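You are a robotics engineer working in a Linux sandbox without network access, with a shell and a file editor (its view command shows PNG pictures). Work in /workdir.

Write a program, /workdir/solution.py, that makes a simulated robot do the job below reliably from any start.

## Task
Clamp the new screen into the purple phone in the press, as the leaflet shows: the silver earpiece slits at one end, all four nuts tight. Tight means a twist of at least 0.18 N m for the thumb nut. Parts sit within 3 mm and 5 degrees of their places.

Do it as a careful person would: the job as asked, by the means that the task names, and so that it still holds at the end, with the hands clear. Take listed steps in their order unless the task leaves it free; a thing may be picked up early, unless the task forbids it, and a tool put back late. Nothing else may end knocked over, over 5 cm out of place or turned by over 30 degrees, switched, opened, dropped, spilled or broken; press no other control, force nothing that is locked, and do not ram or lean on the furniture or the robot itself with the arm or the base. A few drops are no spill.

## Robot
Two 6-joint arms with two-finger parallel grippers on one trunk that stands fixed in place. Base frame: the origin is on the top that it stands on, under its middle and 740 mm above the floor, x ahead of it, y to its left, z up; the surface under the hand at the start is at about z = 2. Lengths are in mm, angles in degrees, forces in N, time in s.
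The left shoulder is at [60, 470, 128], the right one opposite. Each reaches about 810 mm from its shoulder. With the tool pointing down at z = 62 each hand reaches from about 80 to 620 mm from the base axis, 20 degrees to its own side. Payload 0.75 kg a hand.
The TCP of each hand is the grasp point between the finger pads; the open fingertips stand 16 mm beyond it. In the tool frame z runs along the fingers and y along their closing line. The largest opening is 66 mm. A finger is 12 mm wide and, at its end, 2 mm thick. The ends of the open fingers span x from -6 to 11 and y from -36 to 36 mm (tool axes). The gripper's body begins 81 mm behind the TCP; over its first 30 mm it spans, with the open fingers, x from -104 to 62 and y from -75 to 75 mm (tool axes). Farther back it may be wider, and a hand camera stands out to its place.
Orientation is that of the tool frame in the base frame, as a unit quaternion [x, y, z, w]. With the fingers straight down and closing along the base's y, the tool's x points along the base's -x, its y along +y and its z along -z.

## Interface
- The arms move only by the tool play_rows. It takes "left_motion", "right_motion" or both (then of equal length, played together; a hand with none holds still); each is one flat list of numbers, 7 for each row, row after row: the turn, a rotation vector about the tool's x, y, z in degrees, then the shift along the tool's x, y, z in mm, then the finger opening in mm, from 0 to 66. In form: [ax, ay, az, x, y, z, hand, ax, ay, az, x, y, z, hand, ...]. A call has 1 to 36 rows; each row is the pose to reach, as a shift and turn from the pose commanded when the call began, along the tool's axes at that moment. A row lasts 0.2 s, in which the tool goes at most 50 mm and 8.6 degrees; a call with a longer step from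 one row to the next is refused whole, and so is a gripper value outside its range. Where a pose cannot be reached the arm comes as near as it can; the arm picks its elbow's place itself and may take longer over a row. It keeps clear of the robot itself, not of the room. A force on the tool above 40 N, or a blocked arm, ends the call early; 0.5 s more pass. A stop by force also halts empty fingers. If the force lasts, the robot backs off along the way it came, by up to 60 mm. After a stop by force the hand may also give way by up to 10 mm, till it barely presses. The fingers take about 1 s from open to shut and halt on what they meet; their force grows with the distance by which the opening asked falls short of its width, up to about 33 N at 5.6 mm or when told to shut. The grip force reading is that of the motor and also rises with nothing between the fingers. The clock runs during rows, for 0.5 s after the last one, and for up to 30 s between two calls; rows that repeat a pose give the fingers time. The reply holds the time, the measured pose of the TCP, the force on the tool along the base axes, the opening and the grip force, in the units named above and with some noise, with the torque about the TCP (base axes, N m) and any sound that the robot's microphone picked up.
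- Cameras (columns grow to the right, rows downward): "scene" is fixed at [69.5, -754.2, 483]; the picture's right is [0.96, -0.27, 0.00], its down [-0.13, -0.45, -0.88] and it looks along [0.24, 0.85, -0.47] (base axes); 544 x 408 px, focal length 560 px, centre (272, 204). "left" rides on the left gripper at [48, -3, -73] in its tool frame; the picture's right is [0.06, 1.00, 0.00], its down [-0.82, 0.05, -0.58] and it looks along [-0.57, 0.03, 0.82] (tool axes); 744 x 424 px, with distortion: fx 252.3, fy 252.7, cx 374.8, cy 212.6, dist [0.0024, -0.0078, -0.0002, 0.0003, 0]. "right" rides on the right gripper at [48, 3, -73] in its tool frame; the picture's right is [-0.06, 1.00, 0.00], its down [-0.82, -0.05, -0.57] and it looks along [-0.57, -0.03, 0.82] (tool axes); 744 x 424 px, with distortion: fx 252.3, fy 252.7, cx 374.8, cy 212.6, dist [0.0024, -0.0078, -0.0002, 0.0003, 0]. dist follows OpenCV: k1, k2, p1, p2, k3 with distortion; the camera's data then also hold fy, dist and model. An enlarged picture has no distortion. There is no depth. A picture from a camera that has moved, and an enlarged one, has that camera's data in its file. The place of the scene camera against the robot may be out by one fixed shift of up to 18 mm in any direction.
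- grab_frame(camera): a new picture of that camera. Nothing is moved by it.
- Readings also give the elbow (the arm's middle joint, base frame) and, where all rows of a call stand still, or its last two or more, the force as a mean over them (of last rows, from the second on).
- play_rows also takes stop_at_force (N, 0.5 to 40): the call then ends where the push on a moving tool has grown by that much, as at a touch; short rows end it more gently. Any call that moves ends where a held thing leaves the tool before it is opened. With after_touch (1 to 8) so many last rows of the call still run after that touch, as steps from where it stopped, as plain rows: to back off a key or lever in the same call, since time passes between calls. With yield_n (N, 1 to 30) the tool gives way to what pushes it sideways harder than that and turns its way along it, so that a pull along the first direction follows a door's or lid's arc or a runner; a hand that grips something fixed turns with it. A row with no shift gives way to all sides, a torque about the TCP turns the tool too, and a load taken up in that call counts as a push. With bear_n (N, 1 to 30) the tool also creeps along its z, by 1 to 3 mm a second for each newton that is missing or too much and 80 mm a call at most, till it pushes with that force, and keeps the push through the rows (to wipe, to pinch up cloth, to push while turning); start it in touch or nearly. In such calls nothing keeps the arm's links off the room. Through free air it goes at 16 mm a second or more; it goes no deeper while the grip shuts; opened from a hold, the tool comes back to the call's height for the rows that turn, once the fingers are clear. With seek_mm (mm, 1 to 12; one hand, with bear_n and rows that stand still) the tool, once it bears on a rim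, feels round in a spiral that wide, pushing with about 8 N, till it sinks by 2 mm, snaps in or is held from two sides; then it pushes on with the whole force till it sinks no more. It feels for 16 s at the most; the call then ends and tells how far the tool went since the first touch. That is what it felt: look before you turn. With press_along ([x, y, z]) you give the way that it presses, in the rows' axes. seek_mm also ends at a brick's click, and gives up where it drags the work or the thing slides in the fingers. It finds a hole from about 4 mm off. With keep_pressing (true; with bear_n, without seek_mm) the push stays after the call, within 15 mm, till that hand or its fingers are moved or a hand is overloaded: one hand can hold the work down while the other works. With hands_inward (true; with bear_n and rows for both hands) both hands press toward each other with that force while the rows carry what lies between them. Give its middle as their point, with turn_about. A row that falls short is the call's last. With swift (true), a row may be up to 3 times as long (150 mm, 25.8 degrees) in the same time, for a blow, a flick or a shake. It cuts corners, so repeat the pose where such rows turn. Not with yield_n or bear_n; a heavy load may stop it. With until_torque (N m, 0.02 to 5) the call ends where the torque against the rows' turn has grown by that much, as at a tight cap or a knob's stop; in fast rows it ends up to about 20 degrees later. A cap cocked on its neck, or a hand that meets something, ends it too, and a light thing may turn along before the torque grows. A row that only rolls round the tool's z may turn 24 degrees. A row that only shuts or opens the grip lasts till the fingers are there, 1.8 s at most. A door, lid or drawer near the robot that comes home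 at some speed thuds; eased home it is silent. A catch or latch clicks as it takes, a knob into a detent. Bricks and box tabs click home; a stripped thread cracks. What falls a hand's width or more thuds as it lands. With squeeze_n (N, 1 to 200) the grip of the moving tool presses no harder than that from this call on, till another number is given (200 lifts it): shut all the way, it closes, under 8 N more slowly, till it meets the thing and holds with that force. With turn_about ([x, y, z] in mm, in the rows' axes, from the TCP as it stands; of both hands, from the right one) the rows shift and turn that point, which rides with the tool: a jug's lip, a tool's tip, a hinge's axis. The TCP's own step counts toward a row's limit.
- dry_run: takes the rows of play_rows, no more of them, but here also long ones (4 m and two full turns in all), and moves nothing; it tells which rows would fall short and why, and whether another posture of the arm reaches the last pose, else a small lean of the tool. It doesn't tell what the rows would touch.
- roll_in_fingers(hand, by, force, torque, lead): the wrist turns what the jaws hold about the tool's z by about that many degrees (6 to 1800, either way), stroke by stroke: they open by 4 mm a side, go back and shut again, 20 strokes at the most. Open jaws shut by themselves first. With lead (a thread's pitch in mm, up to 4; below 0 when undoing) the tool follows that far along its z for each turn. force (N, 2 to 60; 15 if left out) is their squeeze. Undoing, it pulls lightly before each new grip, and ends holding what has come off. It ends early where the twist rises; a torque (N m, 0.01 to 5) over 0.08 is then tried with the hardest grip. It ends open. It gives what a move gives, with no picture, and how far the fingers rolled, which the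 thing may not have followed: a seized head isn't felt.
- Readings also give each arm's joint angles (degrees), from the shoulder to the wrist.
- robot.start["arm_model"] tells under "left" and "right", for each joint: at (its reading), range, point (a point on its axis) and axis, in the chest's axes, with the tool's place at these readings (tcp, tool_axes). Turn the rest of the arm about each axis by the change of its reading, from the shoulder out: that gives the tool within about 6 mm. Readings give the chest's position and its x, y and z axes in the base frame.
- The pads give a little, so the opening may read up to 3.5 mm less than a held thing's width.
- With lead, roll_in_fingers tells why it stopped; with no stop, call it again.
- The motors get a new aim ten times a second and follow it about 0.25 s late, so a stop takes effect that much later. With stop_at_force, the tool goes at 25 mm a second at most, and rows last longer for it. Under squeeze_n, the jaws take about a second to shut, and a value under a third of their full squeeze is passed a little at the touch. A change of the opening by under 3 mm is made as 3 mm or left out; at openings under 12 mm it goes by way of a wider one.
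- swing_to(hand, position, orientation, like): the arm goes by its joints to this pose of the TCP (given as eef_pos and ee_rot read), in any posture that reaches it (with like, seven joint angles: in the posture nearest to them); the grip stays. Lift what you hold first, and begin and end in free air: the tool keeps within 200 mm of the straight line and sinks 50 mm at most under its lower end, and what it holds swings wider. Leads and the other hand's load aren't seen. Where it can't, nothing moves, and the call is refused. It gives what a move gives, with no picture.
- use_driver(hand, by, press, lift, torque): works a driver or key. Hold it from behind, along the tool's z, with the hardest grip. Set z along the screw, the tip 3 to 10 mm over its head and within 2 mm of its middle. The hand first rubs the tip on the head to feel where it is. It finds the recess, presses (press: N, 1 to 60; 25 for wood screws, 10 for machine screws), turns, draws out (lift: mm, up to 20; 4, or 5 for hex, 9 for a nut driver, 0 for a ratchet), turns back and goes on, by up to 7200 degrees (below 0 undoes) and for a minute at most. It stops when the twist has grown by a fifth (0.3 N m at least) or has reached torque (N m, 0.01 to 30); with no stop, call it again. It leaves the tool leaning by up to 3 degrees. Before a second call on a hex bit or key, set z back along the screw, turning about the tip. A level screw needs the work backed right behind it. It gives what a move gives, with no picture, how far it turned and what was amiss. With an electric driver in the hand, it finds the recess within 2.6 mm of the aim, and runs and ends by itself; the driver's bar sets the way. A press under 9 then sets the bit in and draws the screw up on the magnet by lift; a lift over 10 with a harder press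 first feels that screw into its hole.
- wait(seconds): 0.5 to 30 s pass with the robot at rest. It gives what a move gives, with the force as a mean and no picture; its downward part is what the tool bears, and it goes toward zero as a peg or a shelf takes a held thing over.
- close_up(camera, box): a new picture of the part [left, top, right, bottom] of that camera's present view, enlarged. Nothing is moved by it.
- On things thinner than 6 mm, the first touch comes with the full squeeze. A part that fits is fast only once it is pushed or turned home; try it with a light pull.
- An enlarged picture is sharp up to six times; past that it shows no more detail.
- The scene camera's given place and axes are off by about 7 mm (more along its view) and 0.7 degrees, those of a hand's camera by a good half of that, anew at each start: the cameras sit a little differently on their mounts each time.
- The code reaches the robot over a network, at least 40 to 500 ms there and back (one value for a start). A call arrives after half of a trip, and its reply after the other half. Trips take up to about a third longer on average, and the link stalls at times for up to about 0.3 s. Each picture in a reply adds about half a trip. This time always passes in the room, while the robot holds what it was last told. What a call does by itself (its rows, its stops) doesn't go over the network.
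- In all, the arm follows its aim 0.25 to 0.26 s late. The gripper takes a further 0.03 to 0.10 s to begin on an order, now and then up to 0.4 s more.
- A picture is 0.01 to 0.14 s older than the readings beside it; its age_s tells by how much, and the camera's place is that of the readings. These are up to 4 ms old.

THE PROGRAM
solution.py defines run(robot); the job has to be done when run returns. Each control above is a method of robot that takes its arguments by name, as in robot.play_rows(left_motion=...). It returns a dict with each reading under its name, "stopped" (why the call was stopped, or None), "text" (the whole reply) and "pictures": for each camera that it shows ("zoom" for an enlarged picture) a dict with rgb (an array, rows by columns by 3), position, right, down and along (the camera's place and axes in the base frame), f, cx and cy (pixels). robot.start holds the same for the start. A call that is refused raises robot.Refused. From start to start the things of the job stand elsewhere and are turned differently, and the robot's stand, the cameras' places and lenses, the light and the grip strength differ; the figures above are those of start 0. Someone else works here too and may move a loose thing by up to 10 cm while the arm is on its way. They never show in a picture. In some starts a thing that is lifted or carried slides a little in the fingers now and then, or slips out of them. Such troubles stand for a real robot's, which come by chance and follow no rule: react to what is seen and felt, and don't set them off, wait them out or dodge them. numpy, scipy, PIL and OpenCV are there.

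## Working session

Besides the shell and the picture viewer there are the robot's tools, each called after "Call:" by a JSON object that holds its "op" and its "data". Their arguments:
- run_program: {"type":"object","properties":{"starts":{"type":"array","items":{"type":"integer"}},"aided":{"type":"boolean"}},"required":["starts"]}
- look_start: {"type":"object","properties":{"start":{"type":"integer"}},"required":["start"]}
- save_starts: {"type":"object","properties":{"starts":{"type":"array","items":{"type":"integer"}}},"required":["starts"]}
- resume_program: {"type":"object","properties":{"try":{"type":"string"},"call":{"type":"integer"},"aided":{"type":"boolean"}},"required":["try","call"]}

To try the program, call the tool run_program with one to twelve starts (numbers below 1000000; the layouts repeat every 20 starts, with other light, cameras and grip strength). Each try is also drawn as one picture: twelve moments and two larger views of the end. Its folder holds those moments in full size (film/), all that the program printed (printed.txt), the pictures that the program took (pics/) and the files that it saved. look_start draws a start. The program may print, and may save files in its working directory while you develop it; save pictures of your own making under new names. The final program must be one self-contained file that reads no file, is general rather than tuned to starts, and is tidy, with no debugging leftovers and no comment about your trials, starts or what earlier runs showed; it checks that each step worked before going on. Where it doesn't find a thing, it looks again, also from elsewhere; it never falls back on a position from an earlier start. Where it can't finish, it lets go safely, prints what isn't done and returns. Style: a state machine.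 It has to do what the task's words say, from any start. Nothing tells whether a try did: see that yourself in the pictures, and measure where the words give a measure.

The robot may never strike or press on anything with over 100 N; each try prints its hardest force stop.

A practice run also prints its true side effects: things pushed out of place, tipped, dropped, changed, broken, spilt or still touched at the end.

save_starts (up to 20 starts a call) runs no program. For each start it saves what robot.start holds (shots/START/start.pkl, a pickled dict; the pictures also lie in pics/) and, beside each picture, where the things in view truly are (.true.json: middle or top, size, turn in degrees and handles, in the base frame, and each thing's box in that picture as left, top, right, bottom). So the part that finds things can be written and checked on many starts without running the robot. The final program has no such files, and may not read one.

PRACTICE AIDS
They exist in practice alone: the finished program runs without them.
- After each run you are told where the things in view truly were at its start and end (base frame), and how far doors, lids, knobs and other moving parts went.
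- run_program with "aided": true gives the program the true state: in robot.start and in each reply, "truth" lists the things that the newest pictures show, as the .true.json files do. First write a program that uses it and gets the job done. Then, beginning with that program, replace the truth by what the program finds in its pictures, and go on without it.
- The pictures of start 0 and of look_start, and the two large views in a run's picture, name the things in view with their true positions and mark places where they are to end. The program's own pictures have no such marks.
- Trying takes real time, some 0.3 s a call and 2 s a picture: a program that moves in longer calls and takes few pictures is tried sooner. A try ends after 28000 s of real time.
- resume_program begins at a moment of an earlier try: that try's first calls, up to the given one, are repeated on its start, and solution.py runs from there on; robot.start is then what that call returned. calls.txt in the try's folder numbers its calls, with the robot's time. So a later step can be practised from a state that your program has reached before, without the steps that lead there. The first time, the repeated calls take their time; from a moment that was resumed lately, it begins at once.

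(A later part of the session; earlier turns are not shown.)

```bash
cd /workdir && cat src/d_arm.py
```

```text
# ---------------------------------------------------------------------------------------------
# The arms. A hand's frame has the tool's axes and lies on the roll axis, level with the fingertips.
# ---------------------------------------------------------------------------------------------

UPPER_ARM, FOREARM, WRIST = np.array([59.5, 0.0, 300.0]), 300.0, 199.75
TIP_BEYOND, TIP_ASIDE, WIDEST = 17.2, 4.2, 66.0
JOINT_LOW, JOINT_HIGH = np.array([-120, -90, 20, -80, 12, -172]), np.array([120, 66, 172, 80, 122, 172])
JOINT_LEVER = np.radians([450, 450, 400, 217, 217, 60])
JOINT_FRICTION = np.array([0.25, 0.66, 0.42, 0.12, 0.22, 0.28])
JOINT_SAG = np.array([0, 0.17, 0.16, 1.0, 1.0, 0])
SIDEWAYS = np.array([1, 0, 0, 1, 0, 1])

# What the readings miss: joint offsets, bending under weight, the hand's turn and shift, the base's tilt.
ERROR_SPREAD = np.r_[1.2, 1.2, 1.2, 2.5, 2.5, 2.5, 0.1, 0.1, 0.3, 0.3, 0.4, 0.4, 0.4, 1.2, 1.2, 1.2, 0.3, 0.3]


class Setback(Exception):
    """A step did not work out, and has to be begun anew."""


def tool_at(q):
    """The TCP's pose, from the shoulder, at the joint angles q."""
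    upper = rz(q[0]) @ ry(q[1])
    fore = upper @ ry(q[2])
    axes = fore @ rz(q[3]) @ ry(q[4]) @ rz(q[5])
    return pose(axes, upper @ UPPER_ARM + FOREARM * fore[:, 2] + WRIST * axes[:, 2])


def joints_at(tool):
    """The elbow-up joint angles for a TCP pose; out of reach, the elbow comes out straight."""
    wrist, upper = tool[:3, 3] - WRIST * tool[:3, 2], np.linalg.norm(UPPER_ARM)
    bend = np.arccos(np.clip((wrist @ wrist - upper ** 2 - FOREARM ** 2) / (2 * upper * FOREARM), -1, 1))
    crank = np.arctan2(UPPER_ARM[0], UPPER_ARM[2])
    rise = np.arctan2(np.hypot(*wrist[:2]), wrist[2]) - np.arctan2(np.sin(bend), upper / FOREARM + np.cos(bend))
    q = np.degrees([np.arctan2(wrist[1], wrist[0]), rise - crank, bend + crank])
    rest = (rz(q[0]) @ ry(q[1] + q[2])).T @ tool[:3, :3]
    pitch = np.arccos(np.clip(rest[2, 2], -1, 1))
    return np.r_[q, np.degrees([np.arctan2(rest[1, 2], rest[0, 2]), pitch, np.arctan2(rest[2, 1], -rest[2, 0])])]


def weight_torques(q):
    """The torque in N m that the arm's weight puts on each joint."""
    (s1, sf, s3, s4), (c1, cf, c3, c4) = (f(np.radians([q[1], q[1] + q[2], q[3], q[4]])) for f in (np.sin, np.cos))
    elbow = 3.44 * sf + 0.7 * (cf * c3 * s4 + sf * c4)
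    return np.array([0, 0.94 * c1 + 5.85 * s1 + elbow, elbow, -0.7 * sf * s3 * s4, 0.7 * (sf * c3 * c4 + cf * s4), 0])


def finger_edges(gap):
    """The fingers' edges that the hand's own camera sees, in the hand's frame."""
    shape, faces = Shape(), (-UP, -UP)
    for side in (1, -1):
        def spot(x, y, z=0.0):
            return np.array([TIP_ASIDE + x, side * (gap / 2 + y), z])
        shape.edge(spot(4.2, -0.065), spot(-4.2, -0.065), faces, 0.8)
        shape.edge(spot(-5.5, 0, -1.5), spot(-17.33, 3.31, -34), faces, 2.0)
        shape.edge(spot(5.23, 2.28, -1.5), spot(9.35, 12.95, -24), faces, 1.5)
    return shape


class Arm:
    """One arm with its gripper and camera, moved by what is known of its errors and its joints' friction."""

    def __init__(self, robot, name):
        self.robot, self.name = robot, name
        self.side = side = 1 if name == 'left' else -1
        self.shoulder = np.array([60.0, 470.0 * side, 128.0])
        axes = [[0.0593 * side, -0.8174, -0.5729], [0.9982, 0.0491 * side, 0.0332 * side], [0, -0.5739, 0.8189]]
        self.lens = pose(Rotation.from_matrix(axes).as_matrix(), (48, -3 * side, -73 - TIP_BEYOND))
        picture = robot.start['pictures'][name]
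        self.focal, self.centre = picture['f'], np.array([picture['cx'], picture['cy']])
        self.half_size = np.array(picture['rgb'].shape[1::-1]) / 2
        self.gain = np.full(3, 170.0 / np.percentile(picture['rgb'], 75))
        self.errors = np.zeros(len(ERROR_SPREAD))
        self.bias, self.trim = np.zeros(6), np.zeros(6)
        self.read(robot.start)
        self.opening, self.aim, self.slack = WIDEST, None, np.zeros(3)

    # The model

    def fixings(self, errors):
        base = pose(turn_of((*errors[16:18], 0)), self.shoulder)
        return base, pose(turn_of(errors[10:13]), errors[13:16] + TIP_BEYOND * UP)

    def hand_at(self, q, errors=None):
        errors = self.errors if errors is None else errors
        base, tips = self.fixings(errors)
        return base @ tool_at(q + errors[:6] + np.r_[0, errors[6:10], 0] * weight_torques(q)) @ tips

    def joints_for(self, hand):
        base, tips = self.fixings(self.errors)
        q = joints_at(inverse(base) @ hand @ inverse(tips)) - self.errors[:6]
        return q - np.r_[0, self.errors[6:10], 0] * weight_torques(q)

    def reaches(self, hand):
        q = self.joints_for(hand)
        return ((q > JOINT_LOW) & (q < JOINT_HIGH)).all() and q[2] + self.errors[2] > 15

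    @property
    def hand(self):
        return self.hand_at(self.q)

    def read(self, reply):
        angles = np.delete(reply[self.name + '_joint angles'], 2) * np.where(SIDEWAYS, -self.side, 1)
        self.q = joints_at(pose(tool_at(angles)[:3, :3], reply[self.name + '_eef_pos'] - self.shoulder))
        self.width, self.twist = reply[self.name + '_grip_width'], reply[self.name + '_wrist_torque'][2]
        return reply

    # Moves

    def resting_aim(self, q):
        """The command under which no joint is urged away from q."""
        return q + self.bias - JOINT_SAG * weight_torques(q)

    def take_aim(self):
        """Commands the present pose anew, so that the pose which rows start from is known."""
        aim = self.resting_aim(self.q)
        tool = flat(*self.shoulder) @ tool_at(aim)
        turn = Rotation.from_matrix(tool[:3, :3]).as_quat()
        self.read(self.robot.swing_to(hand=self.name, position=tool[:3, 3].tolist(), orientation=turn.tolist()))
        self.aim = aim

    def play(self, aims, **options):
        """Commands the joint angles one after the other, a row each."""
        if self.aim is None:
            self.take_aim()
        steps = [self.aim]
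        for aim in aims:
            leap = np.abs(gap_between(tool_at(aim), tool_at(steps[-1])))
            parts = int(max(np.linalg.norm(leap[:3]) / 8, np.linalg.norm(leap[3:]) / 46)) + 1
            steps += list(np.linspace(steps[-1], aim, parts + 1)[1:])
        for first in range(1, len(steps), 36):
            shifts = [inverse(tool_at(self.aim)) @ tool_at(aim) for aim in steps[first:first + 36]]
            rows = np.concatenate([np.r_[vector_of(shift[:3, :3]), shift[:3, 3], self.opening] for shift in shifts])
            reply = self.read(self.robot.play_rows(**{self.name + '_motion': rows.tolist()}, **options))
            self.aim = steps[first + len(shifts) - 1]
            if reply['stopped']:
                self.aim = None
                raise Setback(f'the {self.name} arm was stopped: {reply["stopped"]}')
            if 'out of reach' in reply['text']:
                self.take_aim()

    def follow(self, path, free=True):
        """Leads the joints along a path against their friction; in free air it learns from the miss."""
        moving = np.abs(np.array(path) - self.q).max(0) * JOINT_LEVER > 0.2
        path = np.where(moving, path, self.q)
        ways = np.sign(np.diff(path, axis=0, prepend=[self.q]))
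        aims = [self.resting_aim(q) + way * JOINT_FRICTION for q, way in zip(path, ways)]
        self.play(aims + aims[-1:] + [self.resting_aim(path[-1])])
        if free:
            self.bias += 0.15 * np.clip(path[-1] - self.q, -0.4, 0.4) * moving

    def straight(self, start, end, pace):
        """The joint path of a straight move between two hand poses, pace mm a row."""
        gap = gap_between(end, start)
        rows = int(max(np.linalg.norm(gap[:3]) / 6, np.linalg.norm(gap[3:]) / pace)) + 1
        return [self.joints_for(nudged(start, gap * share)) for share in np.arange(1, rows + 1) / rows]

    def move(self, hand, pace=15.0, free=True):
        if not self.reaches(hand):
            raise Setback(f'the {self.name} arm cannot reach a pose')
        self.follow(self.straight(self.hand, hand, pace), free)

    def hover(self, hand, within, tries=6):
        """Comes down to a pose, each joint always from the same side, until it is met within so many mm.

        The joints stay loaded, so that `sink` can go on from here without any lost motion.
        """
        if not self.reaches(hand):
            raise Setback(f'the {self.name} arm cannot reach a pose')
        q, top = self.joints_for(hand), self.joints_for(raised(hand, 6))
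        ways = np.sign(q - top + 0.03 * SIDEWAYS)[[5, 1, 2, 3, 4, 5]]
        path = [top - 0.3 * ways * SIDEWAYS] * 2 + [top, (top + q) / 2, q]
        for attempt in range(tries):
            back = np.sign(path[0] - self.q)
            self.play([self.resting_aim(step) + self.trim + way * JOINT_FRICTION
                       for step, way in zip(path, [back, back, ways, ways, ways])])
            self.trim += max(0.8 / (attempt + 1), 0.35) * np.clip(q - self.q, -0.6, 0.6)
            miss = gap_between(hand, self.hand)
            if np.linalg.norm(miss * (0.5, 0.5, 1, 1, 1, 0.25)) < within * (1 + 0.1 * attempt):
                break
        outward, spot = rz(q[0])[:, 0], tool_at(q)[:3, 3]
        amends = 0.6 * (miss[3:] @ outward * outward + miss[5] * UP)
        easing = np.radians(ways[0] * JOINT_FRICTION[0]) * np.cross(UP, spot)
        self.slack = tool_at(self.aim)[:3, 3] - spot + amends - easing

    def sink(self, hand, pace=3.0):
        """Goes on from a hover to a pose under it, by a pure shift. Returns how far the hand stays over it."""
        start, end = tool_at(self.aim), tool_at(self.joints_for(hand))[:3, 3] + self.slack
        rows = int(np.linalg.norm(end - start[:3, 3]) / pace) + 1
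        self.play([joints_at(pose(start[:3, :3], spot)) for spot in np.linspace(start[:3, 3], end, rows + 1)[1:]])
        return self.hand[2, 3] - hand[2, 3]

    def lower(self, hand, within):
        """Sinks to a pose, and on by what is missing until it is less than `within` over it. Returns that height."""
        extra = -0.4
        while True:
            over = self.sink(raised(hand, -extra)) - extra
            if over < within or extra > 2.5:
                return over
            extra += np.clip(over, 0.8, 1.5)

    def rub(self, hand, shift):
        """Sinks from a hover until something near the pose holds the hand up, and slides on it by a shift."""
        for depth in np.arange(2, 10, 1.5):
            if self.sink(raised(hand, -depth)) > 2.5:
                break
        aim, goal = raised(hand, -depth), self.hand[:2, 3] + shift
        for _ in range(6):
            if np.linalg.norm(goal - self.hand[:2, 3]) > 0.8:
                aim = flat(*(goal - self.hand[:2, 3])) @ aim
                self.sink(aim)

    def wiggle(self, radial, tangential):
        """Circles the command level round its place, so that a part which bears on an edge slides off it."""
        start = tool_at(self.aim)
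        angles = np.radians(np.arange(180, 541, 45))
        circle = np.c_[radial * np.cos(angles), tangential * np.sin(angles), 0 * angles] @ rz(self.q[0]).T
        self.play([joints_at(flat(*step) @ start) for step in (*circle, np.zeros(3))])

    def roll(self, by, pace=22.0, dip=0.0, **options):
        """Dips the hand and turns the wrist alone, pace degrees a row. Returns why it was stopped, or None."""
        if self.aim is None:
            self.take_aim()
        turns = np.linspace(0, by, min(int(abs(by) / pace) + 2, 36))
        rows = [value for turn in turns for value in (0, 0, turn, 0, 0, dip, self.opening)]
        reply = self.read(self.robot.play_rows(**{self.name + '_motion': rows}, **options))
        followed = not reply['stopped'] and 'out of reach' not in reply['text']
        self.aim = joints_at(tool_at(self.aim) @ flat(z=dip, yaw=by)) if followed else None
        return reply['stopped']

    def set_fingers(self, opening, **options):
        """Opens or shuts the fingers, with the arm at ease where it is."""
        self.opening = min(opening, WIDEST)
        if self.aim is None:
            self.read(self.robot.play_rows(**{self.name + '_motion': [0] * 6 + [self.opening]}, **options))
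        else:
            self.play([self.resting_aim(self.q)], **options)

    # Pictures

    def shoot(self, points=None, gap=None):
        """A picture from the hand's camera, enlarged round some points if given; gap is that of the fingers."""
        if points is None:
            picture = self.robot.grab_frame(camera=self.name)['pictures'][self.name]
        else:
            local = apply(inverse(self.hand @ self.lens), points)
            pixels = self.focal * local[:, :2] / np.maximum(local[:, 2:], 20) + self.centre
            low, high = (np.clip(end, 0, 2 * self.half_size) for end in (pixels.min(0), pixels.max(0)))
            half = np.clip(max((high - low) / 2 / self.half_size), 1 / 5, 0.99) * self.half_size
            middle = np.clip((low + high) / 2, half, 2 * self.half_size - half)
            box = np.r_[middle - half, middle + half].clip(0).tolist()
            picture = self.robot.close_up(camera=self.name, box=box)['pictures']['zoom']
        shot = Shot(picture, self.gain, self.hand @ self.lens)
        if gap != 0:
            self.mask_fingers(shot, self.width if gap is None else gap)
        return shot

    def mask_fingers(self, shot, gap):
        outline = np.array([(6, -0.8, 1), (-6, -0.8, 1), (-20.6, 3.2, -40), (13.3, 21.4, -40), (13.3, 50, -40), (6, 2.4, 1)])
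        for side in (1, -1):
            corners = apply(self.hand, (outline + (TIP_ASIDE, gap / 2, 0)) * (1, side, 1))
            near, far, inner, knee, wide, outer = shot.pixels(corners)
            down, out = 12 * (inner - far), 12 * (wide - knee)
            shot.mask([near, far, far + down, knee + out + down, knee + out, knee, outer])

    def find_fingers(self):
        """Finds where the camera truly sits against the fingertips. Returns whether they were seen well."""
        shape = finger_edges(self.width)
        shot = self.shoot(apply(self.hand, [(0, y, z) for y in (-45, 45) for z in (-20, 20)]), gap=0)
        shot.camera = pose(rx(180), (0, 0, 0)) @ self.lens
        guesses = [pose(rx(180), shot.camera[:3, 2] * depth) for depth in np.arange(-24, 25, 1.5)]
        fits = [Fit([shot], shape, guess, (0.4, 0.4, 0.4, 9, 9, 9), reaches=(10, 6, 4, 2))
                for _, guess in match(shot, shape, guesses, 14, 0.5)[:4]]
        best = max(fits, key=lambda fit: fit.count)
        if best.quality > 0.6:
            self.lens = flat(*-(rx(180) @ best.frame[:3, 3])) @ self.lens
        return best.quality > 0.6


def calibrate(arms, sightings, press):
    """Solves for the arms' errors and the press's pose, so that all sightings of the press agree.

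    A sighting is (arm, joint angles, the press's pose in the camera's frame, weights of its six misfits).
    """
    count = len(ERROR_SPREAD)

    def unpack(values):
        errors = {arm.name: values[3 + k * count:3 + (k + 1) * count] for k, arm in enumerate(arms)}
        return flat(*values[:2], press[2, 3], values[2]), errors

    def misfits(values):
        guess, errors = unpack(values)
        return np.concatenate([weights @ gap_between(arm.hand_at(q, errors[arm.name]) @ arm.lens @ seen, guess)
                               for arm, q, seen, weights in sightings])

    values = np.concatenate([[*press[:2, 3], yaw_of(press)]] + [arm.errors for arm in arms])
    prior = np.r_[np.zeros(3), np.tile(ERROR_SPREAD, len(arms)) ** -2]
    for sweep in range(4):
        misfit = misfits(values)
        slopes = np.array([misfits(values + 1e-4 * step) - misfit for step in np.eye(len(values))]).T / 1e-4
        size = np.linalg.norm(misfit.reshape(-1, 6), axis=1)
        trust = np.repeat(1 / (1 + (size / 4) ** 2 * (sweep > 1)), 6)
        normal = slopes.T @ (trust[:, None] * slopes) + np.diag(prior)
        values = values - np.linalg.solve(normal, slopes.T @ (trust * misfit) + prior * values)
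    press, errors = unpack(values)
    for arm in arms:
        arm.errors = errors[arm.name]
    return press
```

```bash
cd /workdir && cat src/e_parts.py
```

```text
# ---------------------------------------------------------------------------------------------
# The press and the parts. The press's frame lies in the middle of its top face, y along its length.
# ---------------------------------------------------------------------------------------------

PRESS_TOP, BOLT_TOP, THREAD_START, NUT_SEAT, PITCH = 18.0, 49.65, 46.6, 41.5, 1.0
CORNERS = ((1, 1), (-1, 1), (-1, -1), (1, -1))
BOLTS = [(46.0 * x, 32.0 * y) for x, y in CORNERS]
PEGS = [(37.8 * x, 70.8 * y) for x, y in CORNERS]
SLIT_AT = 53.9


def press_shape():
    shape = Shape().prism(rounded(129.5, 199.5, 5.3, steps=3), -15.5, -0.7, 6)
    shape.ring(rounded(59.67, 125.46, 6.3, steps=3), 0, 4, 'line')
    for bolt, peg in zip(BOLTS, PEGS):
        shape.ring(polygon(2.08, 10, bolt), BOLT_TOP, 2, 'mark', 'bolt').solid(polygon(2.9, 8, bolt), 0, 48)
        shape.walls(polygon(3.02, 24, bolt), 35, 47.3, 3, 'bolt').ring(rounded(3.73, 3.73, 0, peg), 8.7, 1.5, 'mark', 'peg')
    return shape


def bolt_shape():
    """A bolt's end: its flat tip, the shank's outline and the far side of the round shoulder between them."""
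    shape = Shape((0, 0, BOLT_TOP)).ring(polygon(2.08, 20), BOLT_TOP, 1, 'mark').walls(polygon(3.02, 24), 42.5, 47.3, 0.7)
    shoulder = polygon(2.75, 24)
    for a, b in zip(shoulder, np.roll(shoulder, -1, 0)):
        shape.edge((*a, 48.6), (*b, 48.6), [unit(np.r_[-(a + b), -1])] * 2, 1)
    return shape


def stop_shape():
    outline = np.array([(7.0, 7), (-20, 7), (-20, -7), (-7, -7), (-7, -20), (7, -20)])
    shape = Shape((-6.5, -6.5, 11)).ring(outline, 11, 1.5).ring(outline, 0, 3, 'foot')
    shape.ring(rounded(6.63, 6.63, 0), 11, 1.5, 'mark')
    return shape.solid(rounded(27, 14, 0, (-6.5, 0)), 0, 11).solid(rounded(14, 27, 0, (0, -6.5)), 0, 11)


def purple_edge(inside, outside):
    return inside @ (0.5, -1, 0.5) > np.maximum(outside @ (0.5, -1, 0.5), 0) + 3


def slab_shape(length, width, height, radius, colour):
    outline = rounded(length, width, radius)
    return Shape((0, 0, height), lambda inside, outside: colour(inside)).ring(outline, height, 3).solid(outline, 0, height - 0.1)


def phone_shape():
    outline = rounded(126.65, 60.35, 7.8)
    shape = Shape((0, 0, 6.6), purple_edge).ring(outline, 6.6, 3).solid(outline, 0, 4.8)
    shape.ring(rounded(65.46, 43.3, 2, (-6.95, 0), 1), 5.27, 3, 'mark')
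    shape.ring(rounded(10.7, 25.5, 0.5, (53.1, 0), 1), 5, 3, 'mark')
    return shape.ring(rounded(4.3, 17.8, 1.9, (53.7, 0), 2), 5, 2, 'mark', 'slit')


def screen_shape():
    return slab_shape(122, 56.26, 2.95, 5.8, dark).ring(rounded(4.2, 18.4, 2, (SLIT_AT, 0), 2), 2.95, 2, 'mark', 'slit')


def plate_shape():
    outline, knob = rounded(120, 116, 0), polygon(16, 24)
    shape = Shape((0, 0, 10)).ring(outline, 10, 5).ring(outline, 0, 5, 'foot')
    for x, y in BOLTS:
        shape.ring(polygon(4.2, 12, (y, x)), 10, 3, 'mark')
    return shape.ring(knob, 33.5, 4).ring(knob, 19, 4, 'foot').solid(knob, 19, 33.5)


def ring_shape(radius, sides, bottom, top, hole):
    outline = polygon(radius, sides)
    shape = Shape((0, 0, top)).prism(outline, bottom, top, 1.3).walls(outline, bottom + 1, top - 1, 2)
    return shape.ring(polygon(hole, 20), top, 2, 'mark').ring(polygon(hole, 20), 0, 2, 'under')


def nut_shape():
    boss = polygon(7, 24)
    return ring_shape(13, 12, 4, 14, 3.35).ring(boss, 0, 2, 'foot').walls(boss, 0, 4, 2).solid(boss, 0, 4)


def yellow(view):
    red, green, blue = cv2.split(view)
    return (blue < 0.5 * red) & (green > 0.55 * red) & (red > 60)


def red(view):
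    return (view[..., 0] > 1.8 * view[..., 1]) & (view[..., 0] > 50)


def blue(view):
    return (view[..., 2] > 1.6 * view[..., 0]) & (view[..., 2] > 60)


def dark(view):
    return view.max(2) < 100


def pierced(view):
    """Small dark spots in something white."""
    filled = cv2.morphologyEx(view[..., 2], cv2.MORPH_CLOSE, np.ones((7, 7), np.uint8))
    return (filled > 135) & (view[..., 2] < 0.62 * filled)


class Kind:
    """One kind of part: how it looks, how it is held and where it goes.

    sign: (test of the colour, height, least and most area) of the patch by which it is spotted.
    period: the turn after which it fits its place again.
    holds: (x, y, yaw) of the grips; tips: how far over its underside the fingertips go.
    places: its poses in the press; entry: how far over its place it meets what guides it.
    floor: how far over its place the fingertips have to stay; from there it drops in.
    falls: the rotations, other than upright, in which it may come to rest.
    """

    def __init__(self, name, shape, sign, period, holds, width, tips, places, entry,
                 squeeze=20, lean=20, floor=0, falls=()):
        self.name, self.shape, self.sign, self.period, self.falls = name, shape, sign, period, falls
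        self.width, self.tips, self.places, self.entry, self.squeeze = width, tips, places, entry, squeeze
        self.height, self.floor = shape.points[:, 2].max(), floor
        self.grips = [(hand_down((x, y, tips + 0.12 * max(abs(tilt) - 4, 0)), yaw, tilt) @ flat(x=-3),
                       0.2 * abs(tilt) + 4 * (abs(x) > 10))
                      for x, y, yaw in holds for tilt in (0, 4, -4, 10, -10, 20, -20, 30, -30) if abs(tilt) <= lean]
        self.touches = [hand_down((*shape.middle[:2], self.height), yaw) @ flat(x=-TIP_ASIDE) for yaw in range(0, 360, 45)]

    def turned(self, frame, yaw):
        """The frame turned about the upright line through the middle of the shape."""
        middle = apply(frame, self.shape.middle)
        return flat(*middle, yaw) @ flat(*-middle) @ frame

    def resting(self, rotation, spot):
        """The pose in which the part, turned by a rotation, has its middle over a spot and rests on its level."""
        lowest = min((self.shape.points @ rotation[2]).min(), 0)
        return pose(rotation, spot - (*(rotation @ self.shape.middle)[:2], lowest))

    def squashed(self, width):
        """The same kind, as it looks when the fingers squash it to a width."""
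        kind, shape = copy.copy(self), copy.copy(self.shape)
        kind.shape, shape.points = shape, shape.points * (1, width / self.width, 1)
        return kind

    def box(self, frame, margin):
        """The corners of a box round the part."""
        low, high = self.shape.points.min(0), self.shape.points.max(0)
        return apply(frame, list(itertools.product(*zip(low - (margin, margin, 0), high + (margin, margin, 0)))))

    def spans(self, frame, points, margin=0):
        """Which points lie over or under the part in a pose."""
        outline, spots = (apply(inverse(levelled(frame)), them)[..., :2] for them in (apply(frame, self.shape.points), points))
        return ((spots > outline.min(0) - margin) & (spots < outline.max(0) + margin)).all(-1)

    def misplacement(self, frame, goal):
        """How far a pose is off a goal: sideways, in height, in tilt and in turn."""
        gap = inverse(goal) @ frame
        turn = abs(wrapped(yaw_of(gap), self.period)) * (self.period > 90)
        return np.array([np.linalg.norm(gap[:2, 3]), gap[2, 3], tilt_of(gap), turn])

    def fills(self, width):
        """Whether shut fingers with this opening can have the part between them."""
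        return self.width - 5.5 < width < self.width + 2.2


ACROSS = [(x, 0, yaw) for x in (0, 25, -25) for yaw in (0, 180)]
ALL_ROUND = [(0, 0, yaw) for yaw in range(0, 360, 30)]
STOP = Kind('corner stop', stop_shape(), (yellow, 11, 200, 2200), 360,
            [(0, -6.5, 0), (0, -6.5, 180), (-6.5, 0, 90), (-6.5, 0, 270)], 27, 3.0,
            [flat(*peg, 0, 90 * k) for k, peg in enumerate(PEGS)], 9.0, lean=30)
BASE_PAD = Kind('base pad', slab_shape(124.7, 58.85, 4.3, 6.8, red), (red, 10, 4500, 12000), 180,
                ACROSS, 59, 1.2, [flat(yaw=-90)], 11.0, squeeze=14, lean=10)
PHONE = Kind('phone', phone_shape(), (dark, 8, 1700, 4200), 360,
             ACROSS, 60, 1.8, [flat(z=5, yaw=-90)], 6.0, squeeze=30, lean=10)
SCREEN = Kind('screen', screen_shape(), (dark, 10, 3500, 11000), 360,
              ACROSS, 56.5, 0.6, [flat(z=10.5, yaw=-90)], 2.5, squeeze=14, lean=4, floor=2.5)
TOP_PAD = Kind('top pad', slab_shape(120.3, 56, 6.9, 6.8, blue), (blue, 10, 4500, 12000), 180,
               ACROSS, 56, 2.0, [flat(z=13.5, yaw=-90)], 4.5, squeeze=14)
PLATE = Kind('pressure plate', plate_shape(), (dark, 32, 550, 1900), 180,
             ALL_ROUND, 32, 20.0, [flat(z=20.3, yaw=-90)], BOLT_TOP - 20.3, squeeze=30)
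SPACER = Kind('spacer', ring_shape(9, 20, 0, 10, 3.64), (pierced, 12, 8, 110), 30,
              ALL_ROUND, 18, 2.0, [flat(*bolt, 31.5) for bolt in BOLTS], BOLT_TOP - 31.5, floor=4.5, falls=(rx(90),))
NUT = Kind('thumb nut', nut_shape(), STOP.sign, 30,
           ALL_ROUND, 25, 2.5, [flat(*bolt, THREAD_START) for bolt in BOLTS], BOLT_TOP - THREAD_START,
           squeeze=30, falls=(rx(90), rx(180)))
LEAFLET_ORDER = (STOP, BASE_PAD, PHONE, SCREEN, TOP_PAD, PLATE, SPACER, NUT)
PRESS, BOLT = press_shape(), bolt_shape()
RIM = Shape((0, 0, 8)).ring(rounded(123.9, 58.36, 6.8), 8, 3, 'line')
SLIT = Shape((SLIT_AT, 0, 8.45)).ring(rounded(4.2, 18.4, 2, (SLIT_AT, 0), 2), 8.45, 1.5, 'mark')


class Part:
    """A part that has been found. Once it is in the press, its frame is kept in the press's frame."""

    def __init__(self, kind, frame):
        self.kind, self.frame, self.place = kind, frame, None
        self.tries, self.inspected = 0, False

    @property
    def stance(self):
        """The pose that grips refer to: level, unless the part clearly leans on something."""
        return self.frame if np.radians(tilt_of(self.frame)) * self.kind.shape.radius > 3 else levelled(self.frame)

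    @property
    def fallen(self):
        return bool(self.kind.falls) and tilt_of(self.frame) > 25

    def frame_in(self, press):
        return self.frame if self.place is None else press @ self.frame

    def covers(self, spot, press, margin):
        return self.kind.spans(self.frame_in(press), spot, margin)


def slit_shows(shot, shape, frame):
    """1 if the bright earpiece slit shows where a pose has it, -1 if it does not, 0 if that end is hidden."""
    level = shape.points[shape.group == 'slit'][0, 2]
    spots = apply(frame, [(SLIT_AT + 1.5 * x, y, level) for x in range(-5, 6) for y in (-5, 0, 5)])
    grey = shot.colours(shot.pixels(spots)).reshape(11, 9).mean(1)
    if (grey[3:-3] - np.maximum(grey[:-6], grey[6:])).max() > 60:
        return 1
    return -int(shot.shows(spots[9:-9]).all())


def locate(shot, kind, guess, radius, turn, spread=(4, 4, 6, 4, 4, 4)):
    """Finds a part within radius and turn of a guess. Returns the best fit, which may be a poor one."""
    shape, small = kind.shape, kind.shape.radius < 30
    step = 6 if small else 3
    reach = min(turn, kind.period / 2 if tilt_of(guess) < 25 else 180)
    guesses = [kind.turned(guess, yaw) for yaw in step * np.arange(-(reach // step), reach // step + 1)]
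    matches = match(shot, shape, guesses, radius, 0.6 if small else 1.2)
    starts = [frame for _, frame in matches[:3]] + [guess]
    best = max((Fit([shot], shape, start, spread) for start in starts), key=lambda fit: fit.merit)
    if 'slit' in shape.group:
        other = kind.turned(best.frame, 180)
        if slit_shows(shot, shape, other) > slit_shows(shot, shape, best.frame):
            return Fit([shot], shape, other, spread)
    return best


def locate_press(shot, guess):
    """The best fit of the press near a guess whose height is well known."""
    starts = (guess, match(shot, PRESS, [guess], 10, 1.0)[0][1])
    fits = [Fit([shot], PRESS, guess, (0.3, 0.3, 0.6, 3, 3, 0.4), start, reaches)
            for start in starts for reaches in ((3, 2, 2), (8, 4, 2))]
    return max(fits, key=lambda fit: fit.count - 5 * (fit.frame[2, 3] - guess[2, 3]) ** 2)


def search_press(shot, guess, radius, turn, rise, accept):
    """The first accepted fit of the press within radius, turn and rise of a guess, or None."""
    guesses = [guess @ flat(z=z, yaw=yaw) for z in range(-rise, rise + 1, 12) for yaw in range(-turn, turn + 1, 4)]
    fits = (Fit([shot], PRESS, start, (4, 4, 4, 20, 20, 20), reaches=(10, 6, 4, 2))
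            for _, start in match(shot, PRESS, guesses, radius, 3)[:10])
    return next(filter(accept, fits), None)


def screen_seat(shot, phone):
    """Whether the screen lies within the phone's rim, and else the shift that should bring it there."""
    rim = Fit([shot], RIM, phone, (0.3, 0.3, 1, 2, 2, 0.5), reaches=(10, 6, 4, 2))
    slit = Fit([shot], SLIT, match(shot, SLIT, [rim.frame], 10, 0.4)[0][1], (0.01, 0.01, 0.01, 3, 3, 0.01))
    offset = (inverse(rim.frame) @ slit.frame)[:2, 3] + (0.5, 0)
    seated = rim.quality > 0.8 and slit.quality > 0.7 and (np.abs(offset) < (1.2, 0.9)).all()
    return seated, -phone[:2, :2] @ (offset + 1.5 * np.sign(offset))
```

```bash
cd /workdir && grep -nE "STATE|PRINT" runs/035_start55/notes.txt | awk -F'STATE|PRINT' '{print}' | cut -c1-200 | sed -n 1,400p | grep -E "PRINT|approach|grasp|recover" | head -120
```

```text
92:[86 157] STATE approach corner stop left place 0 cost 1.8 lean 0 shift None at [-6.5 -3. ]
98:[92 169] STATE grasp
123:[112 198] STATE approach corner stop left place 2 cost 4.2 lean 0 shift None at [-6.5  3. ]
129:[118 212] STATE grasp
154:[137 242] STATE approach corner stop left place 1 cost 5.6 lean 20 shift None at [-2.82 -6.5 ]
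160:[143 257] STATE grasp
185:[162 288] STATE approach corner stop right place 3 cost 5.8 lean 0 shift None at [-3.  -6.5]
197:[177 313] STATE grasp
204:[183 320] PRINT Setback in grasp: the fingers did not get down beside the corner stop
205:[183 320] STATE recover
209:[185 323] STATE approach corner stop right place 3 cost 7.0 lean 0 shift None at [-3.  -6.5]
220:[198 338] STATE grasp
227:[204 345] PRINT Setback in grasp: the fingers did not get down beside the corner stop
228:[204 345] STATE recover
232:[206 348] STATE approach corner stop right place 3 cost 8.5 lean 0 shift None at [-3.  -6.5]
243:[219 361] STATE grasp
250:[225 368] PRINT Setback in grasp: the fingers did not get down beside the corner stop
251:[225 368] STATE recover
255:[227 371] STATE approach corner stop right place 3 cost 9.8 lean 0 shift None at [-3.  -6.5]
266:[240 384] STATE grasp
273:[246 391] PRINT Setback in grasp: the fingers did not get down beside the corner stop
274:[246 391] STATE recover
278:[248 394] STATE approach corner stop right place 3 cost 11.1 lean 0 shift None at [-3.  -6.5]
289:[261 408] STATE grasp
296:[267 414] PRINT Setback in grasp: the fingers did not get down beside the corner stop
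297:[267 414] STATE recover
301:[269 417] STATE approach corner stop right place 3 cost 12.6 lean 0 shift None at [-3.  -6.5]
312:[282 436] STATE grasp
319:[288 443] PRINT Setback in grasp: the fingers did not get down beside the corner stop
320:[288 443] STATE recover
324:[290 446] STATE approach corner stop right place 3 cost 14.2 lean 0 shift None at [-3.  -6.5]
335:[303 465] STATE grasp
342:[309 472] PRINT Setback in grasp: the fingers did not get down beside the corner stop
343:[309 472] STATE recover
347:[311 475] STATE approach corner stop right place 3 cost 15.9 lean 0 shift None at [-3.  -6.5]
358:[324 493] STATE grasp
361:[325 495] PRINT Setback in grasp: it found no way there; nothing moved
362:[325 495] STATE recover
366:[327 498] STATE approach corner stop right place 3 cost 17.3 lean 0 shift None at [-3.  -6.5]
376:[339 516] STATE grasp
383:[345 522] PRINT Setback in grasp: the fingers did not get down beside the corner stop
384:[345 522] STATE recover
388:[347 525] STATE approach corner stop right place 3 cost 18.8 lean 0 shift None at [-3.  -6.5]
396:[353 537] PRINT Setback in approach: it found no way there; nothing moved
397:[353 537] STATE recover
400:[354 539] STATE approach corner stop right place 3 cost 20.4 lean 0 shift None at [-3.  -6.5]
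410:[365 560] PRINT Setback in approach: it found no way there; nothing moved
411:[365 560] STATE recover
414:[366 562] STATE approach corner stop left place 3 cost 20.2 lean 30 shift None at [-6.5 -2.6]
421:[374 586] STATE grasp
430:[381 598] PRINT Setback in align: INJECTED drop of corner stop at [ 37. -65.  22.]
431:[381 598] STATE recover
436:[385 605] PRINT Looking for the corner stop again.
471:[388 610] STATE approach corner stop right place 3 cost 0.8 lean 0 shift None at [-3.  -6.5]
481:[395 628] PRINT Looking for the corner stop again.
517:[399 638] STATE approach corner stop right place 3 cost 0.9 lean 0 shift None at [-3.  -6.5]
526:[405 655] PRINT The corner stop does not sit well.
528:[405 655] STATE approach corner stop right place 3 cost 0.8 lean 0 shift None at [-3.  -6.5]
534:[410 662] PRINT Setback in approach: the right arm was stopped: stopped in row 4 (right hand): the force on the tool passed its limit at 46 N (the readings are from after the stop); the commanded 
535:[410 662] STATE recover
542:[413 666] STATE approach corner stop right place 3 cost 2.9 lean 10 shift None at [-2.95 -6.5 ]
550:[418 673] PRINT Setback in approach: the right arm was stopped: stopped in row 4 (right hand): the force on the tool passed its limit at 55 N (the readings are from after the stop); the commanded 
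551:[418 673] STATE recover
558:[421 677] STATE approach corner stop left place 3 cost 3.7 lean 0 shift None at [ 3.  -6.5]
570:[428 694] STATE grasp
579:[432 702] PRINT Setback in bring: the left arm was stopped: stopped in row 8 (left hand): the held thing left the tool; the commanded pose is now the measured one
580:[432 702] STATE recover
589:[436 708] PRINT Looking for the corner stop again.
625:[439 711] STATE approach corner stop right place 3 cost 3.0 lean 0 shift None at [-3.  -6.5]
637:[445 727] PRINT The corner stop does not sit well.
639:[445 727] STATE approach corner stop right place 3 cost 2.4 lean 0 shift None at [-3.  -6.5]
647:[450 734] PRINT Setback in approach: the right arm was stopped: stopped in row 4 (right hand): the force on the tool passed its limit at 57 N (the readings are from after the stop); the commanded 
648:[450 734] STATE recover
655:[453 738] STATE approach corner stop right place 3 cost 3.9 lean 0 shift None at [-3.  -6.5]
660:[455 741] PRINT Looking for the corner stop again.
698:[459 751] STATE approach corner stop right place 3 cost 3.1 lean 0 shift None at [-3.  -6.5]
710:[465 767] PRINT The corner stop does not sit well.
712:[465 767] STATE approach corner stop left place 3 cost 5.1 lean 0 shift None at [ 3.  -6.5]
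723:[471 783] STATE grasp
762:[491 809] STATE approach base pad left place 0 cost 4.8 lean 4 shift None at [-2.99  0.  ]
772:[497 820] STATE grasp
788:[506 833] PRINT Setback in align: INJECTED drop of base pad at [-2. -5. 23.]
789:[506 833] STATE recover
798:[510 841] PRINT Looking for the base pad again.
810:[513 844] STATE approach base pad left place 0 cost 9.9 lean 4 shift None at [-2.99  0.  ]
823:[519 852] STATE approach phone left place 0 cost 4.9 lean 4 shift None at [2.99 0.  ]
832:[524 862] STATE grasp
870:[542 887] STATE approach screen left place 0 cost 3.8 lean 0 shift None at [3. 0.]
880:[548 898] STATE grasp
891:[553 907] PRINT Setback in bring: INJECTED drop of screen at [ 32. -28.  60.]
892:[553 907] STATE recover
901:[557 915] PRINT Looking for the screen again.
926:[564 942] PRINT Not done: 1 x screen to place, 1 x top pad to place, 1 x pressure plate to place, 4 x spacer to place, 4 x thumb nut to place, 4 x thumb nut to tighten.
```

```bash
cd /workdir && cat dev/data.py dev/wrap.py | head -220; ls runs/035_start55 | head -20
```

```text
from lib import *
import io
def loadrun(run):
    run=glob.glob(f'/workdir/runs/{run}*')[0]; D=pickle.load(open(run+'/dev.pkl','rb')); D['dir']=run
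    D['files']=sorted(glob.glob(f"{run}/pics/*.png"),key=lambda f:int(os.path.basename(f).split('_')[0]))[-len(D['shots']):]
    st=sorted(D['cps'],key=lambda k:k[0])
    for r,f in zip(D['shots'],D['files']):
        r['file']=f; r['state']=[k for k in st if k[0]<r['call']][-1] if any(k[0]<r['call'] for k in st) else (0,'none')
    return D
def getshot(rec):
    f=rec['file']; p=json.load(open(f.rsplit('.',1)[0]+'.json')); p['rgb']=cv2.imread(f)[:,:,::-1].copy()
    s=Shot(p,rec['gain'],rec['camera']); s.masked=cv2.imdecode(rec['mask'],0); s.solids=rec.get('solids',[]); return s
KINDS={k.name:k for k in LEAFLET_ORDER}
class Up(pickle.Unpickler):
    def persistent_load(s,p): return None if p=='robot' else globals()[p[6:]] if p.startswith('class:') else KINDS[p[5:]]
def job_at(D,key): return Up(io.BytesIO(D['cps'][key])).load()
def best(rec,name):
    f=[f for f in rec['fits'] if f[0]==name]
    return max(f,key=lambda f:f[2]*f[3]) if f else None

# ======================================================================= DEV WRAPPER
import pickle, io, time, base64, zlib, traceback, sys
np.set_printoptions(precision=2, suppress=True, linewidth=220)
class Dev:
    calls = 0; log = []; lines = []; shots = []; robot = None; t = 0; cps = {}; truth = {}; job = None
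def note(*a): Dev.lines.append(f'[{Dev.calls} {Dev.t:.0f}] ' + ' '.join(str(x) for x in a))
_print = print
def print(*a): note('PRINT', *a); _print(f'[{Dev.calls}]', *a)
class Proxy:
    def __init__(s, robot): s._r = robot; s.start = robot.start; s.Refused = robot.Refused
    def __getattr__(s, name):
        f = getattr(s._r, name)
        def g(**kw):
            try: r = f(**kw)
            except s.Refused as e: note('REFUSED', name, e); raise
            Dev.calls += 1; Dev.t = r.get('t', Dev.t) or Dev.t
            odd = {k: v for k, v in r.items() if not k.startswith(('left_', 'right_', 'chest', 'text', 'pictures', 'truth')) and k not in ('t', 'taken') and v is not None and 'joints allow' not in k and 'cx and cy' not in k}
            if odd: note('ODD', name, odd)
            Dev.log.append((Dev.calls, name, kw, {k: v for k, v in r.items() if k not in ('pictures',)}))
            return r
        return g
def shape_name(shape): return next((k.name for k in LEAFLET_ORDER if k.shape is shape), 'press' if shape is PRESS else 'bolt' if shape is BOLT else 'other')
class Pk(pickle.Pickler):
    def persistent_id(s, o):
        if isinstance(o, Proxy): return 'robot'
        if isinstance(o, Kind): return 'kind:' + o.name
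        if isinstance(o, type) and o.__module__ == Job.__module__: return 'class:' + o.__name__
class Up(pickle.Unpickler):
    def persistent_load(s, p):
        return Dev.robot if p == 'robot' else globals()[p[6:]] if p.startswith('class:') else next(k for k in LEAFLET_ORDER if k.name == p[5:])
def freeze(o):
    b = io.BytesIO(); Pk(b).dump(o); return b.getvalue()
def patch(cls, name, after=None, before=None):
    f = getattr(cls, name)
    def g(self, *a, **k):
        st = before(self, *a, **k) if before else None
        r = f(self, *a, **k)
        if after: after(self, r, st, *a, **k)
        return r
    g.__name__ = name; setattr(cls, name, g)
def _shot(arm, shot, st, *a, **k):
    shot.rec = dict(call=Dev.calls, arm=arm.name, gain=arm.gain.copy(), camera=shot.camera, hand=arm.hand, q=arm.q, mask=cv2.imencode('.png', shot.masked)[1], fits=[]); Dev.shots.append(shot.rec)
def _fit(fit, r, st, shots, shape, guess, spread, *a, **k):
    for s in shots:
        if hasattr(s, 'rec'): s.rec['camera'] = s.camera; s.rec['solids'] = s.solids; s.rec['fits'].append((shape_name(shape), fit.frame, fit.quality, fit.count, guess, spread))
    if shape is PRESS and sys._getframe(2).f_code.co_name == '<genexpr>': note('  press', f'q{fit.quality:.2f} n{fit.count}', gap_between(fit.frame, Dev.job.bench.press), 'sd', fit.spread)
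_locate = locate
def locate(shot, kind, guess, *a, **k):
    fit = _locate(shot, kind, guess, *a, **k); note('  locate', kind.name, f'q{fit.quality:.2f} n{fit.count}', fit.frame[:3, 3], 'gap', gap_between(fit.frame, guess), f'tilt {tilt_of(fit.frame):.1f}'); return fit
_lp = locate_press
def locate_press(shot, guess):
    fit = _lp(shot, guess); note('  press', f'q{fit.quality:.2f} n{fit.count}', gap_between(fit.frame, guess), 'sd', fit.spread[3:]); return fit
def _follow(arm, r, q0, path, *a, **k):
    last = Dev.log[-1][3]
    note('  move', arm.name[0], len(path), 'to', arm.hand[:3, 3].round(1), 'dq', (path[-1] - q0).round(1), 'miss', gap_between(arm.hand, arm.hand_at(path[-1])), 'F', last[arm.name + '_force'], 'w', arm.width)
    Dev.log[-1][3]['follow'] = dict(arm=arm.name, q0=q0, path=np.array(path), q=arm.q, bias=arm.bias.copy(), a=a, k=k)
patch(Arm, 'shoot', _shot); patch(Fit, '__init__', _fit); patch(Arm, 'follow', _follow, lambda arm, *a, **k: arm.q.copy())
def _hover(arm, r, c0, hand, *a, **k):
    note('  hover', Dev.calls - c0, 'miss', gap_between(arm.hand, hand), 'trim', arm.trim + arm.bias, 'F', Dev.log[-1][3][arm.name + '_force'])
    Dev.log[-1][3]['hover'] = dict(arm=arm.name, hand=hand, aim=arm.aim, q=arm.q, ways=np.sign(arm.joints_for(hand) - arm.joints_for(raised(hand, 6)) + 0.03 * SIDEWAYS)[[5, 1, 2, 3, 4, 5]])
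patch(Arm, 'hover', _hover, lambda arm, *a, **k: Dev.calls)
patch(Arm, 'sink', lambda arm, r, st, hand, *a, **k: note('  sink z', round(hand[2, 3], 1), 'miss', gap_between(arm.hand, hand), 'F', Dev.log[-1][3][arm.name + '_force'], 'w', arm.width))
patch(Arm, 'wiggle', lambda arm, r, st, *a, **k: note('  wiggle', a, 'moved', gap_between(arm.hand, st), 'F', Dev.log[-1][3][arm.name + '_force']), lambda arm, *a, **k: arm.hand)
patch(Arm, 'roll', lambda arm, r, st, *a, **k: note('  roll', np.round(a), k, 'q5', st[5].round(), arm.q[5].round(1), 'lag', None if arm.aim is None else (arm.aim - arm.q)[5].round(2), 'at', arm.hand[:3, 3].round(1), 'T', Dev.log[-1][3][arm.name + '_wrist_torque'], 'F', Dev.log[-1][3][arm.name + '_force'], 'w', arm.width, r or ''), lambda arm, *a, **k: arm.q)
patch(Arm, 'set_fingers', lambda arm, r, st, *a, **k: note('  fingers', a, k, 'w', arm.width, 'grip', Dev.log[-1][3][arm.name + '_grasp_force']))
_mis = Kind.misplacement
def _misplacement(kind, frame, goal):
    r = _mis(kind, frame, goal)
    if sys._getframe(1).f_code.co_name in ('inspect', 'insert'): note('  MIS', sys._getframe(1).f_code.co_name, kind.name, r, gap_between(frame, goal)[3:])
    return r
Kind.misplacement = _misplacement
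_seated = screen_seat
def screen_seat(shot, phone):
    r = _seated(shot, phone); shot.rec['phone'] = phone; note('  SEATED', r); return r
patch(Job, 'see_bolt', lambda job, r, st, held: note('  BOLT', gap_between(r, job.bench.press)[3:5], 'q%.2f n%d' % Dev.shots[-1]['fits'][-1][2:4]))
patch(Job, 'twist_nut', lambda job, r, st: note('  TWIST', round(r, 2), 'friction', np.median(job.idle_twists or [0]), [round(100 * e[3][job.carry.arm.name + '_wrist_torque'][2]) for e in Dev.log if e[0] > st + 1][:-1]), lambda job: Dev.calls)
def _reach(job, r, st, place):
    arm = job.carry.arm; note('  NUT', place, 'height', None if r is None else round(r, 2), 'press', job.bench.press[:2, 3], 'strokes', job.strokes, 'round', job.rounds)
patch(Job, 'reach_nut', _reach, lambda job, place: 99)
def _state(name):
    def before(job):
        c = job.carry
        note('STATE', name, *((c.part.kind.name, c.arm.name, 'place', c.place, f'cost {c.cost:.1f}', 'lean', round(180 - tilt_of(c.grip)), 'shift', c.shift, 'at', c.grip[:2, 3]) if name == 'approach' else ()))
        Dev.cps[(Dev.calls, name)] = freeze(job)
        if STOP_AT and STOP_AT(job, name): raise KeyboardInterrupt
    patch(Job, name, None, before)
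STOP_AT = None; RESUME = []; EXPERIMENT = None
#SETTINGS
import inspect as _i
for _n in 'prepare measure_arms survey choose approach grasp bring align insert release inspect recover finish seek run_down tighten put_down drag'.split():
    if hasattr(Job, _n): _state(_n)
def run(robot):
    Dev.robot = Proxy(robot); t0 = time.time()
    try:
        if RESUME:
            st = robot.start; here = np.r_[st['left_eef_pos'], st['right_eef_pos'], st['t']] if 'left_eef_pos' in st else None
            Dev.calls, name, blob, _ = min(RESUME, key=lambda e: 0 if here is None else np.abs(here - e[3]).sum()); Dev.job = job = Up(io.BytesIO(zlib.decompress(base64.b64decode(blob)))).load()
            EXPERIMENT(job) if EXPERIMENT else job.run(getattr(job, name))
        else:
            Dev.job = job = Job(Dev.robot); job.run()
    except KeyboardInterrupt: pass
    except Exception: print(traceback.format_exc())
    finally:
        Dev.cps[(Dev.calls, 'end')] = freeze(Dev.job)
        _print('calls', Dev.calls, 'sim', round(Dev.t), 'real', round(time.time() - t0), 'cpu', round(time.process_time()))
        open('notes.txt', 'w').write('\n'.join(Dev.lines) + '\n')
        pickle.dump(dict(log=Dev.log, shots=Dev.shots, cps=Dev.cps), open('dev.pkl', 'wb'))
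calls.txt
dev.pkl
film
film.png
notes.txt
pics
printed.txt
solution.py
```

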